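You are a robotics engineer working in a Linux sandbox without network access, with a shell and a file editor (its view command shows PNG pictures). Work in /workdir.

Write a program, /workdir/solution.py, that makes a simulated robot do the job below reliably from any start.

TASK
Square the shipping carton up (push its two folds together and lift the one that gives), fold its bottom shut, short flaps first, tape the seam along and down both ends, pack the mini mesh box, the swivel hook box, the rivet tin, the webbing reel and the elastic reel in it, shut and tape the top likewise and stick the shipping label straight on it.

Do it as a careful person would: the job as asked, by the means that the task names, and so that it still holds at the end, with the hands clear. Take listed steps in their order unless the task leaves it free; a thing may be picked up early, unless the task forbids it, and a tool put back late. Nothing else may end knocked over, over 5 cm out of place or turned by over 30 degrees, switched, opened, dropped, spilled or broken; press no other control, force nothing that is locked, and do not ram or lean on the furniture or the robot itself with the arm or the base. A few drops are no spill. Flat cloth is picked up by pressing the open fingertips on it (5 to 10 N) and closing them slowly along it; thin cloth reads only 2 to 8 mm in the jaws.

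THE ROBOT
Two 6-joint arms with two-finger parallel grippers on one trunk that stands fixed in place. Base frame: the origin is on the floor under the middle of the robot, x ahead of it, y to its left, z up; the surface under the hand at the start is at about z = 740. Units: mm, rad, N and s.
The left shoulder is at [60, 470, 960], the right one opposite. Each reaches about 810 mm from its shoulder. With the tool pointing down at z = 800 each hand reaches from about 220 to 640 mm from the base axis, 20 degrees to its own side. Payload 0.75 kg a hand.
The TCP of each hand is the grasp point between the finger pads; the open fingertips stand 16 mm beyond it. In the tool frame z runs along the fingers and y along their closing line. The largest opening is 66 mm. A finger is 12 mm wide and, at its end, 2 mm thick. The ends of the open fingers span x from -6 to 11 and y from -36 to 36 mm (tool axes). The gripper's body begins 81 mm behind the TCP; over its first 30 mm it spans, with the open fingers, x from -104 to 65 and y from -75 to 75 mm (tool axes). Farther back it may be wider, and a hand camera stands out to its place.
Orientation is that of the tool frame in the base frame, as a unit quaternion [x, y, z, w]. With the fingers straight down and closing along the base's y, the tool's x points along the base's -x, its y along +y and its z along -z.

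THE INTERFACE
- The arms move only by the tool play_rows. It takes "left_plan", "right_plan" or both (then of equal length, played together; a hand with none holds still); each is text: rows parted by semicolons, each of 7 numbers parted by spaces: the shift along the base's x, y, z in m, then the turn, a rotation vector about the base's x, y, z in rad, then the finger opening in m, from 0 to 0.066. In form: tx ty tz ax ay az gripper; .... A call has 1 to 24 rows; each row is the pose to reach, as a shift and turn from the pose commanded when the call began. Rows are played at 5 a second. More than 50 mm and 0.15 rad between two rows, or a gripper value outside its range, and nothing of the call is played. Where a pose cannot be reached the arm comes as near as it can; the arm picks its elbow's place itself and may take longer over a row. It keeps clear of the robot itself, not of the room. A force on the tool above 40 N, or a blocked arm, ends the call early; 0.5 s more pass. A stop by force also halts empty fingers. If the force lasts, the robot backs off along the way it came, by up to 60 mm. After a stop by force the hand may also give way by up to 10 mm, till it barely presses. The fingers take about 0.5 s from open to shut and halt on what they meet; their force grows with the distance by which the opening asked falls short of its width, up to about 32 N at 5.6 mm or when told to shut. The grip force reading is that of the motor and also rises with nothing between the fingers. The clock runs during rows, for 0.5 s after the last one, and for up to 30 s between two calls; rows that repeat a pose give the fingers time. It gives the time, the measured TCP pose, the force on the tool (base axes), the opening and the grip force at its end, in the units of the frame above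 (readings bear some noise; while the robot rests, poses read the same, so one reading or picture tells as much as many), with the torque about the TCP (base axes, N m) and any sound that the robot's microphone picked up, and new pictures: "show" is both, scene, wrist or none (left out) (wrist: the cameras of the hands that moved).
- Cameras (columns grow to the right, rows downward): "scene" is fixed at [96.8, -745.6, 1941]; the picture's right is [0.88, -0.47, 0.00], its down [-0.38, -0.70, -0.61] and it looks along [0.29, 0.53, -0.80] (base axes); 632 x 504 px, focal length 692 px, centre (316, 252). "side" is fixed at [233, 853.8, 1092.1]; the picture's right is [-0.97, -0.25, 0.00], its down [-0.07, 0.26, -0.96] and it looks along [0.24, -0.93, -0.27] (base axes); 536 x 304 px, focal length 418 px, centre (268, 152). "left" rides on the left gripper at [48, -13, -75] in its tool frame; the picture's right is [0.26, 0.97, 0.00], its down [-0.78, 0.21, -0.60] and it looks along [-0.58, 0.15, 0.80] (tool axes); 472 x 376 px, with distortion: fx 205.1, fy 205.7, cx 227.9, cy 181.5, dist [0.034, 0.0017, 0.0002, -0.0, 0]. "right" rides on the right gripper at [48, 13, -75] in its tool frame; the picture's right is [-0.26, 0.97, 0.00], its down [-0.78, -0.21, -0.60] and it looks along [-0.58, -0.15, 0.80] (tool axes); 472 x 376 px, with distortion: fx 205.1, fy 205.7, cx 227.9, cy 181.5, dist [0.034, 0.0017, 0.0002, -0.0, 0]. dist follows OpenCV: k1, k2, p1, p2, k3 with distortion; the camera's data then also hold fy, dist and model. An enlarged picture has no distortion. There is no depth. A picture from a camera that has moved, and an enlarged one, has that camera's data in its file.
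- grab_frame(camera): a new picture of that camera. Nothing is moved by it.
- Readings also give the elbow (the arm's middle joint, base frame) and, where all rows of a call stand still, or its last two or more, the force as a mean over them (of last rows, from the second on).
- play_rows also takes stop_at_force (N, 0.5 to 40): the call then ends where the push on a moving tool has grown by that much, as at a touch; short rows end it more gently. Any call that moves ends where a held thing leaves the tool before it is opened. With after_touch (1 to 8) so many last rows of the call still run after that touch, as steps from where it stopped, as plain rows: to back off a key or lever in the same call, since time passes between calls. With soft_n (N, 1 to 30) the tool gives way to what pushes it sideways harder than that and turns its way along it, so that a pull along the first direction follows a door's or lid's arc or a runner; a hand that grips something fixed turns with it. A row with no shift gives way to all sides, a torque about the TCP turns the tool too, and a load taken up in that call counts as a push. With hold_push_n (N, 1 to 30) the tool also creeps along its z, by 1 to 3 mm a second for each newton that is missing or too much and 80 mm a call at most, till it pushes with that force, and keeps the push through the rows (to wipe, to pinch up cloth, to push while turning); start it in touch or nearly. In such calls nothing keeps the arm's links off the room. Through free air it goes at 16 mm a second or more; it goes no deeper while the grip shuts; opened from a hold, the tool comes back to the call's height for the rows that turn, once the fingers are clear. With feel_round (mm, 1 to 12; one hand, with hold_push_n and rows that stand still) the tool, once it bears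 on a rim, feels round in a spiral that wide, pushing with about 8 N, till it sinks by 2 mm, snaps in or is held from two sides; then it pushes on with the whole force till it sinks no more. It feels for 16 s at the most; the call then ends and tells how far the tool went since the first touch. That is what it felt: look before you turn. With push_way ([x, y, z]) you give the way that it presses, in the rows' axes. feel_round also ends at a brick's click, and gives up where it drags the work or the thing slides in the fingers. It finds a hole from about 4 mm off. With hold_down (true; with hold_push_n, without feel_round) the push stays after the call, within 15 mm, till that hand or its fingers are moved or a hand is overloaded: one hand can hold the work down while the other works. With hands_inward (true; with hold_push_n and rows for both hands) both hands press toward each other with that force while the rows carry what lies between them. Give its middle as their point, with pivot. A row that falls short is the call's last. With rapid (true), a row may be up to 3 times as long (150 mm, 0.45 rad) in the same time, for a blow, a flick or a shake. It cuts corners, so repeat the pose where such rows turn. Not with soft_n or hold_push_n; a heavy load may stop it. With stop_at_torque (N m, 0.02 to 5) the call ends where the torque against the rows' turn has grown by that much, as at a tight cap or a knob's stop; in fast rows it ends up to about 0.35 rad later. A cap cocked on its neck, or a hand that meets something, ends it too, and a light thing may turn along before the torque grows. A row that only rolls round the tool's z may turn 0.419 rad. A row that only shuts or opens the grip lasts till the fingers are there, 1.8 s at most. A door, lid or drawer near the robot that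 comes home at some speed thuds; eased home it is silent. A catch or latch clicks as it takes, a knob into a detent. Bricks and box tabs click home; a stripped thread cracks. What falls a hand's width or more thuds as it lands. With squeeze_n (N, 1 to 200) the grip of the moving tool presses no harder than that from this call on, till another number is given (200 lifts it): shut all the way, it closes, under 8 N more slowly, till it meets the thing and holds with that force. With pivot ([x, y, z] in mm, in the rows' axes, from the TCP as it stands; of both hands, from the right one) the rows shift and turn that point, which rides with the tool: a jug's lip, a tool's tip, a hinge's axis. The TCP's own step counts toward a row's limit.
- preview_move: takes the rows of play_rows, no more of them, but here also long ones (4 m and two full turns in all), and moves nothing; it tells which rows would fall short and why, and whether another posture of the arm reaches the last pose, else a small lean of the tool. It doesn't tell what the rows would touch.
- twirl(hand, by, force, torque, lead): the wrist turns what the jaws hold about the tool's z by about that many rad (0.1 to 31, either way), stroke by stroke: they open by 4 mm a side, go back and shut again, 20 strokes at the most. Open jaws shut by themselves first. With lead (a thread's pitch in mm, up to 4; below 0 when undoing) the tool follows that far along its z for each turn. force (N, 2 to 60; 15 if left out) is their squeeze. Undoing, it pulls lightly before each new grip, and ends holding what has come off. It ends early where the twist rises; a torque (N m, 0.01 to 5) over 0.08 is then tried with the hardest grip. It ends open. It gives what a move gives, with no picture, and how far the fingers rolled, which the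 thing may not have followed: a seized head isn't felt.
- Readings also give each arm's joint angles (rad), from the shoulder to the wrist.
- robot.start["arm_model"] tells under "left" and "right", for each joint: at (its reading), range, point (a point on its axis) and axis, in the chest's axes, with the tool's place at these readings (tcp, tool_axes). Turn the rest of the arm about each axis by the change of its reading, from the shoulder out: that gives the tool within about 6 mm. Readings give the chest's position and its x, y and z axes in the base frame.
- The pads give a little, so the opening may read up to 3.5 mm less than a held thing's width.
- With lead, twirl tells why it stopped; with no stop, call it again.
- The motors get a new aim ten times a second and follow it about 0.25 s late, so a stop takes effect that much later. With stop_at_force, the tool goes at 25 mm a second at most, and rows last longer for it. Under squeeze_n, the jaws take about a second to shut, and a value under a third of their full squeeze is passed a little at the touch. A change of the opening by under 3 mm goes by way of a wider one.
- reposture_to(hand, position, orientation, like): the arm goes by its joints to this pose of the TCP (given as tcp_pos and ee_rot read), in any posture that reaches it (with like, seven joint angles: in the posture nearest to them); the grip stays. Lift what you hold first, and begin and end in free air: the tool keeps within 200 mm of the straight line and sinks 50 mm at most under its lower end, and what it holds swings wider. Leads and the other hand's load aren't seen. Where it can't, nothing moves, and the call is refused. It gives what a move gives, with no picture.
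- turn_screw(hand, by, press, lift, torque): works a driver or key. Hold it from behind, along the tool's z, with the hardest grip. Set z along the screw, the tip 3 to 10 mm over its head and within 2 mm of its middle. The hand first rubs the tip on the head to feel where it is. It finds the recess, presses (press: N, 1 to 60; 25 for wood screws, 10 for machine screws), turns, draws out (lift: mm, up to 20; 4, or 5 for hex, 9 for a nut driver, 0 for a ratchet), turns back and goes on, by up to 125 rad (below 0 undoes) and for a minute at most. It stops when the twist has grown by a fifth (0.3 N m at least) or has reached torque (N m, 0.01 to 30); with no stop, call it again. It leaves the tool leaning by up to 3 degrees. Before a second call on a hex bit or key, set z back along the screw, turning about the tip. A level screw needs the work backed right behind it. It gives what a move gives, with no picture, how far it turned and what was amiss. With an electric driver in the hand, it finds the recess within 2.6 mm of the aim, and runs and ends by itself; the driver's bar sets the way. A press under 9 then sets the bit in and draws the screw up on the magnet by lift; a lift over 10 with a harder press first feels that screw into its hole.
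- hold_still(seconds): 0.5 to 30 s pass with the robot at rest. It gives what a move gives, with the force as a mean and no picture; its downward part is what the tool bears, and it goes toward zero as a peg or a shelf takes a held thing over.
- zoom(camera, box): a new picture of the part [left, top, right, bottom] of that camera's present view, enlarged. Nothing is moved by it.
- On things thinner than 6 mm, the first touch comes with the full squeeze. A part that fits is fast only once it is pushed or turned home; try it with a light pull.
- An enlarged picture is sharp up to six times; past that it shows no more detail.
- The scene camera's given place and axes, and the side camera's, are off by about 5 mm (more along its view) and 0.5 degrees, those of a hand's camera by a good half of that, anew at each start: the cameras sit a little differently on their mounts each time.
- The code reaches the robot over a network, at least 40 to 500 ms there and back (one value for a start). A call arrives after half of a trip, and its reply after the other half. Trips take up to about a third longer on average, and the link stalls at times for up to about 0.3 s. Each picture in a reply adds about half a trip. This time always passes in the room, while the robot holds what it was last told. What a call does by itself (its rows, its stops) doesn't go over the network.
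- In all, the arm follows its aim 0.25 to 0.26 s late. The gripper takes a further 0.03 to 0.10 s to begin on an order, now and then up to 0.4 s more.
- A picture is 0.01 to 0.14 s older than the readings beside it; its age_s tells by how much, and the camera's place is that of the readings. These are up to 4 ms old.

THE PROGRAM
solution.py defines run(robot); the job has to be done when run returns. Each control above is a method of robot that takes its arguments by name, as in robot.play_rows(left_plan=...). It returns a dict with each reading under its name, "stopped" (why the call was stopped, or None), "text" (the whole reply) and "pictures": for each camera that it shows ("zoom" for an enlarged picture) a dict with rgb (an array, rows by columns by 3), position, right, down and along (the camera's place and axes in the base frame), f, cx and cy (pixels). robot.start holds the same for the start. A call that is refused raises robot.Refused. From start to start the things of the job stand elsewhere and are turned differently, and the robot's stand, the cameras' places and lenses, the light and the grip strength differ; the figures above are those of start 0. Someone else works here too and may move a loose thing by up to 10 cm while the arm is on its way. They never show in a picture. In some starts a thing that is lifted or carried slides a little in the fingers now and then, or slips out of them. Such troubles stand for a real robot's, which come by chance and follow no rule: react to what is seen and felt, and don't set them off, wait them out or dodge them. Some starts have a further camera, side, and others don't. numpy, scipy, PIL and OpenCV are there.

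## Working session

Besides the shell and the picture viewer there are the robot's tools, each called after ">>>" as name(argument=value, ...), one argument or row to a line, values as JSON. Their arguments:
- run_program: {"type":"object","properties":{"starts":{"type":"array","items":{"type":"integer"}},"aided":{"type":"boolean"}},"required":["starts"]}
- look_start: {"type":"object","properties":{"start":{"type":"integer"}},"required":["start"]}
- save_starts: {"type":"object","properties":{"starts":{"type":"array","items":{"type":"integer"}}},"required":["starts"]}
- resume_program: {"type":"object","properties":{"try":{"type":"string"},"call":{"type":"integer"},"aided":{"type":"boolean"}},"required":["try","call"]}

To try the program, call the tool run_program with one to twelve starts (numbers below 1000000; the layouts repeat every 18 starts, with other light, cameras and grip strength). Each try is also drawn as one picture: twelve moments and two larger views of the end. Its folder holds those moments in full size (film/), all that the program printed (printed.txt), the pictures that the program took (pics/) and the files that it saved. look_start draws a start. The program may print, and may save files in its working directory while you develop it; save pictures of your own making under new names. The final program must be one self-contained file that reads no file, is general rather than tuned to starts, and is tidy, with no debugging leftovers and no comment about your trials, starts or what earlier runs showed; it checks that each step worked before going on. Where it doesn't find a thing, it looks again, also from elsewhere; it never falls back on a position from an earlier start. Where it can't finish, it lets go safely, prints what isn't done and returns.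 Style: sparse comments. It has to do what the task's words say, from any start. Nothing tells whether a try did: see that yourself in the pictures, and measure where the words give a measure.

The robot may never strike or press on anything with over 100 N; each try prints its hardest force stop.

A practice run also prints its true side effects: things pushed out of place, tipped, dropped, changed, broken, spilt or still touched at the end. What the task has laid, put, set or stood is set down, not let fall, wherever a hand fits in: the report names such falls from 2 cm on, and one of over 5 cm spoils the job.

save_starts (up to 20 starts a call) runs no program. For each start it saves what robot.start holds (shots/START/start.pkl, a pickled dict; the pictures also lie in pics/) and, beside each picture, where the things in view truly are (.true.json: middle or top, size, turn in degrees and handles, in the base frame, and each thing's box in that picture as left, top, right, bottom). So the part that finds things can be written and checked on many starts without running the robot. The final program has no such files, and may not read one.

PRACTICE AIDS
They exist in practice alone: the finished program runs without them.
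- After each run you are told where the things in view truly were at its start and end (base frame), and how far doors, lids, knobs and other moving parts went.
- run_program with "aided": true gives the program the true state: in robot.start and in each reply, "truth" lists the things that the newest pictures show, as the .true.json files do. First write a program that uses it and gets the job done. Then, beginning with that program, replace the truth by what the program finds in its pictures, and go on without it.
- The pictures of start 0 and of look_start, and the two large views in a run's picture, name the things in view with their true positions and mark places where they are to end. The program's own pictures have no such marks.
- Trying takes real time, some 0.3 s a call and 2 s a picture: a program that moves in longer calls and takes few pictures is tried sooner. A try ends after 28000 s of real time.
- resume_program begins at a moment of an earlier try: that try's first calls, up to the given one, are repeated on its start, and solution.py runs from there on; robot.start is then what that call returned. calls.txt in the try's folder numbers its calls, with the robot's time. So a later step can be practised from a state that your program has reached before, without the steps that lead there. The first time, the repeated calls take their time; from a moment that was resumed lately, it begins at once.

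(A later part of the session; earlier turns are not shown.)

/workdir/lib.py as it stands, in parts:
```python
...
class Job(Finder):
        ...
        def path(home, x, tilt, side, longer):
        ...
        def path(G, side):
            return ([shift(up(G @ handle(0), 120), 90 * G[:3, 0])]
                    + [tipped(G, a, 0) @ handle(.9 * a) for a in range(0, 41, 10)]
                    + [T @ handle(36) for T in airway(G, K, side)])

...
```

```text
start 210: the program ran to its end; ended at 1248 s after 684 calls; force stops 0; side effects: none; picture: runs/112_start210/film.png
truly, at the start (base frame, mm): shipping carton middle [395.0, 143.0, 742.0], turned -76.0 degrees; mini mesh box middle [673.0, 500.0, 762.0], turned 6.0 degrees; shipping carton inside top [352.0, 132.0, 828.0], turned -76.0 degrees; swivel hook box middle [637.0, 411.0, 757.0], turned 6.0 degrees; rivet tin middle [739.0, 421.0, 756.0], turned 6.0 degrees; webbing reel middle [641.0, 324.0, 759.0], turned 6.0 degrees; elastic reel middle [740.0, 334.0, 765.0], turned 6.0 degrees; shipping label middle [640.0, -303.0, 815.0], turned -93.0 degrees; shipping carton back bottom flap middle [346.0, -45.0, 752.0], turned to 0.0 degrees (shut 90.0, open 0.0); shipping carton back wall middle [437.0, -22.0, 752.0], turned to 178.0 degrees (shut 90.0, open 0.0); shipping carton front bottom flap middle [304.0, 120.0, 742.0], turned to 0.0 degrees (shut 90.0, open 0.0); shipping carton left bottom flap middle [299.0, 155.0, 749.0], turned to 0.0 degrees (shut 90.0, open 0.0); shipping carton back top flap middle [528.0, 1.0, 752.0], turned to 0.0 degrees (shut 90.0, open 0.0); shipping carton left wall middle [386.0, 177.0, 749.0], turned to 2.0 degrees (shut 90.0, open 0.0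); shipping carton front top flap middle [486.0, 166.0, 742.0], turned to 0.0 degrees (shut 90.0, open 0.0); shipping carton left top flap middle [474.0, 199.0, 749.0], turned to 0.0 degrees (shut 90.0, open 0.0)
truly, at the end (base frame, mm): shipping carton middle [309.0, -81.0, 792.0], turned 144.0 degrees; mini mesh box middle [355.0, -7.0, 761.0], turned -126.0 degrees; shipping carton inside top [360.0, -11.0, 748.0], turned 144.0 degrees; swivel hook box middle [287.0, 25.0, 760.0], turned -123.0 degrees; rivet tin middle [414.0, -54.0, 759.0], turned -124.0 degrees; webbing reel middle [341.0, -27.0, 794.0], turned -105.0 degrees; elastic reel middle [376.0, 22.0, 800.0], turned -105.0 degrees; shipping label middle [336.0, -45.0, 845.0], turned 53.0 degrees; blue tape gun middle [409.0, -296.0, 769.0], turned -1.0 degrees; shipping carton left top flap middle [422.0, -57.0, 839.0], turned to 89.9 degrees (shut 90.0, open 0.0); shipping carton front top flap middle [334.0, -46.0, 843.0], turned to 90.2 degrees (shut 90.0, open 0.0); shipping carton left wall middle [457.0, -82.0, 792.0], turned to 89.2 degrees (shut 90.0, open 0.0); shipping carton right top flap middle [296.0, 37.0, 839.0], turned to 89.9 degrees (shut 90.0, open 0.0); shipping carton back top flap middle [384.0, 25.0, 843.0], turned to 90.1 degrees (shut 90.0, open 0.0); shipping carton back wall middle [410.0, 60.0, 792.0], turned to 90.8 degrees (shut 90.0, open 0.0); shipping carton right wall middle [261.0, 62.0, 792.0], turned to 89.2 degrees (shut 90.0, open 0.0)
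truly, parts that move: shipping carton back bottom flap turns from 90 (shut) to 0 (open) degrees: 0 at the start, -1.5 to 90.3 on the way, 90 at the end; shipping carton back wall turns from 90 (shut) to 0 (open) degrees: 178 at the start, 45 to 178 on the way, 90.8 at the end; shipping carton front bottom flap turns from 90 (shut) to 0 (open) degrees: 0 at the start, -1.4 to 90.3 on the way, 90 at the end; shipping carton left bottom flap turns from 90 (shut) to 0 (open) degrees: 0 at the start, 0 to 146 on the way, 89.7 at the end; shipping carton back top flap turns from 90 (shut) to 0 (open) degrees: 0 at the start, -78 to 90.3 on the way, 90.1 at the end; shipping carton left wall turns from 90 (shut) to 0 (open) degrees: 2 at the start, 2 to 135 on the way, 89.2 at the end; shipping carton front top flap turns from 90 (shut) to 0 (open) degrees: 0 at the start, -76.5 to 90.3 on the way, 90.2 at the end; shipping carton left top flap turns from 90 (shut) to 0 (open) degrees: 0 at the start, 0 to 141.3 on the way, 89.9 at the end
The carton is packed and labelled.

start 211: the program ran to its end; ended at 1418 s after 692 calls; force stops 0; side effects: none; picture: runs/112_start211/film.png
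truly, at the start (base frame, mm): shipping carton middle [465.0, 38.0, 742.0], turned -100.0 degrees; mini mesh box middle [406.0, 343.0, 762.0], turned 97.0 degrees; shipping carton inside top [421.0, 46.0, 828.0], turned -100.0 degrees; swivel hook box middle [496.0, 309.0, 757.0], turned 97.0 degrees; rivet tin middle [484.0, 410.0, 756.0], turned 97.0 degrees; webbing reel middle [583.0, 314.0, 759.0], turned 97.0 degrees; elastic reel middle [571.0, 413.0, 765.0], turned 97.0 degrees; shipping label middle [672.0, -316.0, 815.0], turned -122.0 degrees; shipping carton back bottom flap middle [342.0, -112.0, 752.0], turned to 0.0 degrees (shut 90.0, open 0.0); shipping carton front bottom flap middle [373.0, 55.0, 742.0], turned to 0.0 degrees (shut 90.0, open 0.0); shipping carton left bottom flap middle [383.0, 89.0, 749.0], turned to 0.0 degrees (shut 90.0, open 0.0); shipping carton back wall middle [435.0, -129.0, 752.0], turned to 178.0 degrees (shut 90.0, open 0.0); shipping carton right bottom flap middle [340.0, -147.0, 745.0], turned to -0.0 degrees (shut 90.0, open 0.0); shipping carton left wall middle [471.0, 73.0, 749.0], turned to 2.0 degrees (shut 90.0, open 0.0); shipping carton right wall middle [428.0, -164.0, 745.0], turned to 2.0 degrees (shut 90.0, open 0.0); shipping carton back top flap middle [527.0, -146.0, 752.0], turned to 0.0 degrees (shut 90.0, open 0.0)
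truly, at the end (base frame, mm): shipping carton middle [309.0, -72.0, 792.0], turned 149.0 degrees; mini mesh box middle [352.0, 5.0, 761.0], turned 57.0 degrees; shipping carton inside top [354.0, 2.0, 748.0], turned 149.0 degrees; swivel hook box middle [275.0, 34.0, 760.0], turned 62.0 degrees; rivet tin middle [416.0, -42.0, 759.0], turned -9.0 degrees; webbing reel middle [336.0, -20.0, 794.0], turned -10.0 degrees; elastic reel middle [371.0, 30.0, 800.0], turned -33.0 degrees; shipping label middle [328.0, -33.0, 845.0], turned 58.0 degrees; blue tape gun middle [436.0, -383.0, 769.0], turned -5.0 degrees; picking tray middle [496.0, 354.0, 746.0], turned 98.0 degrees; shipping carton front top flap middle [332.0, -35.0, 843.0], turned to 90.2 degrees (shut 90.0, open 0.0); shipping carton back top flap middle [375.0, 41.0, 843.0], turned to 90.1 degrees (shut 90.0, open 0.0); shipping carton back wall middle [398.0, 77.0, 792.0], turned to 90.8 degrees (shut 90.0, open 0.0); shipping carton right top flap middle [286.0, 44.0, 839.0], turned to 90.0 degrees (shut 90.0, open 0.0); shipping carton left top flap middle [420.0, -39.0, 839.0], turned to 90.0 degrees (shut 90.0, open 0.0); shipping carton right wall middle [249.0, 66.0, 792.0], turned to 89.2 degrees (shut 90.0, open 0.0)
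truly, parts that move: shipping carton back bottom flap turns from 90 (shut) to 0 (open) degrees: 0 at the start, -1.4 to 90.3 on the way, 90 at the end; shipping carton front bottom flap turns from 90 (shut) to 0 (open) degrees: 0 at the start, -1.4 to 90.3 on the way, 90 at the end; shipping carton left bottom flap turns from 90 (shut) to 0 (open) degrees: 0 at the start, 0 to 146.4 on the way, 89.7 at the end; shipping carton back wall turns from 90 (shut) to 0 (open) degrees: 178 at the start, 45 to 178 on the way, 90.8 at the end; shipping carton right bottom flap turns from 90 (shut) to 0 (open) degrees: -0 at the start, -0 to 143.5 on the way, 89.7 at the end; shipping carton left wall turns from 90 (shut) to 0 (open) degrees: 2 at the start, 2 to 135.1 on the way, 89.2 at the end; shipping carton right wall turns from 90 (shut) to 0 (open) degrees: 2 at the start, 2 to 135.1 on the way, 89.2 at the end; shipping carton back top flap turns from 90 (shut) to 0 (open) degrees: 0 at the start, -75 to 90.3 on the way, 90.1 at the end
The carton is packed and labelled.

start 212: the program ran to its end; ended at 1443 s after 691 calls; force stops 0; side effects: none; picture: runs/112_start212/film.png
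truly, at the start (base frame, mm): shipping carton middle [484.0, 63.0, 742.0], turned -95.0 degrees; mini mesh box middle [679.0, 328.0, 762.0], turned -102.0 degrees; shipping carton inside top [440.0, 67.0, 828.0], turned -95.0 degrees; swivel hook box middle [606.0, 390.0, 757.0], turned -102.0 degrees; rivet tin middle [584.0, 290.0, 756.0], turned -102.0 degrees; webbing reel middle [522.0, 414.0, 759.0], turned -102.0 degrees; elastic reel middle [501.0, 316.0, 765.0], turned -102.0 degrees; shipping label middle [672.0, -373.0, 815.0], turned -72.0 degrees; picking tray middle [592.0, 347.0, 746.0], turned -102.0 degrees; shipping carton back bottom flap middle [376.0, -98.0, 752.0], turned to 0.0 degrees (shut 90.0, open 0.0); shipping carton right bottom flap middle [377.0, -133.0, 745.0], turned to -0.0 degrees (shut 90.0, open 0.0); shipping carton front bottom flap middle [391.0, 72.0, 742.0], turned to 0.0 degrees (shut 90.0, open 0.0); shipping carton left bottom flap middle [398.0, 106.0, 749.0], turned to 0.0 degrees (shut 90.0, open 0.0); shipping carton back wall middle [469.0, -106.0, 752.0], turned to 178.0 degrees (shut 90.0, open 0.0); shipping carton left wall middle [488.0, 98.0, 749.0], turned to 2.0 degrees (shut 90.0, open 0.0); shipping carton left top flap middle [577.0, 90.0, 749.0], turned to 0.0 degrees (shut 90.0, open 0.0)
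truly, at the end (base frame, mm): shipping carton middle [311.0, -76.0, 792.0], turned 145.0 degrees; mini mesh box middle [360.0, -3.0, 761.0], turned 54.0 degrees; shipping carton inside top [361.0, -5.0, 748.0], turned 145.0 degrees; swivel hook box middle [286.0, 36.0, 760.0], turned 58.0 degrees; rivet tin middle [425.0, -63.0, 759.0], turned 144.0 degrees; webbing reel middle [341.0, -32.0, 794.0], turned 123.0 degrees; elastic reel middle [376.0, 20.0, 800.0], turned 144.0 degrees; shipping label middle [333.0, -38.0, 845.0], turned 55.0 degrees; blue tape gun middle [443.0, -321.0, 769.0], turned 9.0 degrees; shipping carton right top flap middle [296.0, 41.0, 839.0], turned to 89.9 degrees (shut 90.0, open 0.0); shipping carton front top flap middle [336.0, -41.0, 843.0], turned to 90.2 degrees (shut 90.0, open 0.0); shipping carton back top flap middle [385.0, 31.0, 843.0], turned to 90.1 degrees (shut 90.0, open 0.0); shipping carton left top flap middle [424.0, -51.0, 839.0], turned to 89.9 degrees (shut 90.0, open 0.0); shipping carton back wall middle [410.0, 67.0, 792.0], turned to 90.7 degrees (shut 90.0, open 0.0); shipping carton right wall middle [261.0, 66.0, 792.0], turned to 89.3 degrees (shut 90.0, open 0.0); picking tray middle [594.0, 353.0, 746.0], turned -101.0 degrees
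truly, parts that move: shipping carton back bottom flap turns from 90 (shut) to 0 (open) degrees: 0 at the start, -1.4 to 90.3 on the way, 90 at the end; shipping carton right bottom flap turns from 90 (shut) to 0 (open) degrees: -0 at the start, -0 to 144.1 on the way, 89.7 at the end; shipping carton front bottom flap turns from 90 (shut) to 0 (open) degrees: 0 at the start, -1.3 to 90.3 on the way, 90 at the end; shipping carton left bottom flap turns from 90 (shut) to 0 (open) degrees: 0 at the start, 0 to 145.8 on the way, 89.7 at the end; shipping carton back wall turns from 90 (shut) to 0 (open) degrees: 178 at the start, 45 to 178 on the way, 90.7 at the end; shipping carton left wall turns from 90 (shut) to 0 (open) degrees: 2 at the start, 2 to 135 on the way, 89.3 at the end; shipping carton left top flap turns from 90 (shut) to 0 (open) degrees: 0 at the start, 0 to 141.3 on the way, 89.9 at the end; shipping carton front top flap turns from 90 (shut) to 0 (open) degrees: 0 at the start, -76.7 to 90.3 on the way, 90.2 at the end
The carton is packed and labelled.
```

```bash
cd /workdir; ls runs/112_start204/pics | grep png | tail -26 | tr '\n' ' '; echo; ls runs/112_start204/film; python3 - <<'E'
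import cv2,numpy as np,glob,os
fs=sorted(glob.glob('runs/112_start204/pics/*.png'),key=lambda f:int(os.path.basename(f).split('_')[0]))[-20:]
ims=[]
for f in fs:
    im=cv2.resize(cv2.imread(f),(378,301));cv2.putText(im,os.path.basename(f)[:-4],(4,292),0,.7,(0,255,255),2);ims.append(im)
cv2.imwrite('m.png',np.vstack([np.hstack(ims[i:i+5]) for i in range(0,20,5)]))
E
python3 ends.py m2.png 112 201 202 203 205 206 207 208 209 210 211 212; tail -130 runs/112_start204/calls.txt | awk '{printf "%s:%s%s ", $1,$2,($4=="grab_frame"?"*":"")}'
```

```text
516_left.png 519_left.png 536_left.png 539_left.png 542_right.png 577_left.png 580_right.png 594_left.png 598_right.png 601_left.png 604_right.png 624_right.png 627_right.png 641_left.png 652_left.png 654_left.png 659_left.png 695_right.png 713_right.png 716_left.png 719_right.png 720_left.png 721_right.png 724_left.png 727_right.png 748_right.png 
00_0s.png
01_52s.png
02_89s.png
03_141s.png
04_230s.png
05_364s.png
06_514s.png
07_708s.png
08_875s.png
09_1080s.png
10_1266s.png
11_1497s.png
201 [362] [705]
202 [345] [679]
203 [342] [686]
205 [328] [660]
206 [365] [713]
207 [] [672]
208 [367] [703]
209 [347] [673]
210 [336] [676]
211 [353] [690]
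212 [356] []
562:1200.5 563:1205.0 564:1206.4 565:1206.8* 566:1212.7 567:1214.0 568:1214.4* 569:1216.7 570:1218.0 571:1219.1 572:1220.5 573:1221.7 574:1226.6 575:1230.0 576:1231.8 577:1233.5 578:1235.5 579:1237.5 580:1241.3 581:1243.2 582:1243.7* 583:1246.4 584:1249.0 585:1252.3 586:1254.0 587:1255.7 588:1257.5 589:1261.2 590:1263.2 591:1266.3 592:1266.7* 593:1270.0 594:1270.4* 595:1272.2 596:1273.9 597:1276.1 598:1278.4 599:1278.8* 600:1280.9 601:1284.4 602:1285.9 603:1288.8 604:1292.0 605:1295.8 606:1298.9 607:1301.8 608:1303.9 609:1306.1 610:1308.2 611:1309.9 612:1311.6 613:1313.3 614:1315.5 615:1317.8 616:1320.2 617:1321.8 618:1323.7 619:1326.8 620:1332.3 621:1335.4 622:1337.9 623:1342.5 624:1346.9 625:1348.5 626:1350.3 627:1352.0 628:1356.0 629:1357.7 630:1359.2 631:1360.9 632:1366.6 633:1368.0 634:1368.4* 635:1371.7 636:1373.8 637:1375.8 638:1377.1 639:1378.8 640:1382.8 641:1387.3 642:1391.8 643:1393.8 644:1396.3 645:1400.4 646:1404.3 647:1406.0 648:1407.6 649:1409.9 650:1411.2 651:1411.7* 652:1416.8 653:1418.1 654:1418.6* 655:1421.3 656:1422.6 657:1423.0* 658:1427.4* 659:1428.2* 660:1432.6 661:1433.9 662:1434.3* 663:1437.8 664:1439.2 665:1439.5* 666:1442.7 667:1444.4 668:1448.3 669:1452.4 670:1453.5 671:1455.0 672:1456.1 673:1457.3 674:1458.4 675:1459.5 676:1461.6 677:1463.0 678:1465.2 679:1467.3 680:1468.8 681:1470.5 682:1475.0 683:1479.5 684:1480.9 685:1481.3* 686:1485.6 687:1487.3 688:1490.5 689:1492.0 690:1493.3 691:1497.3 
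```

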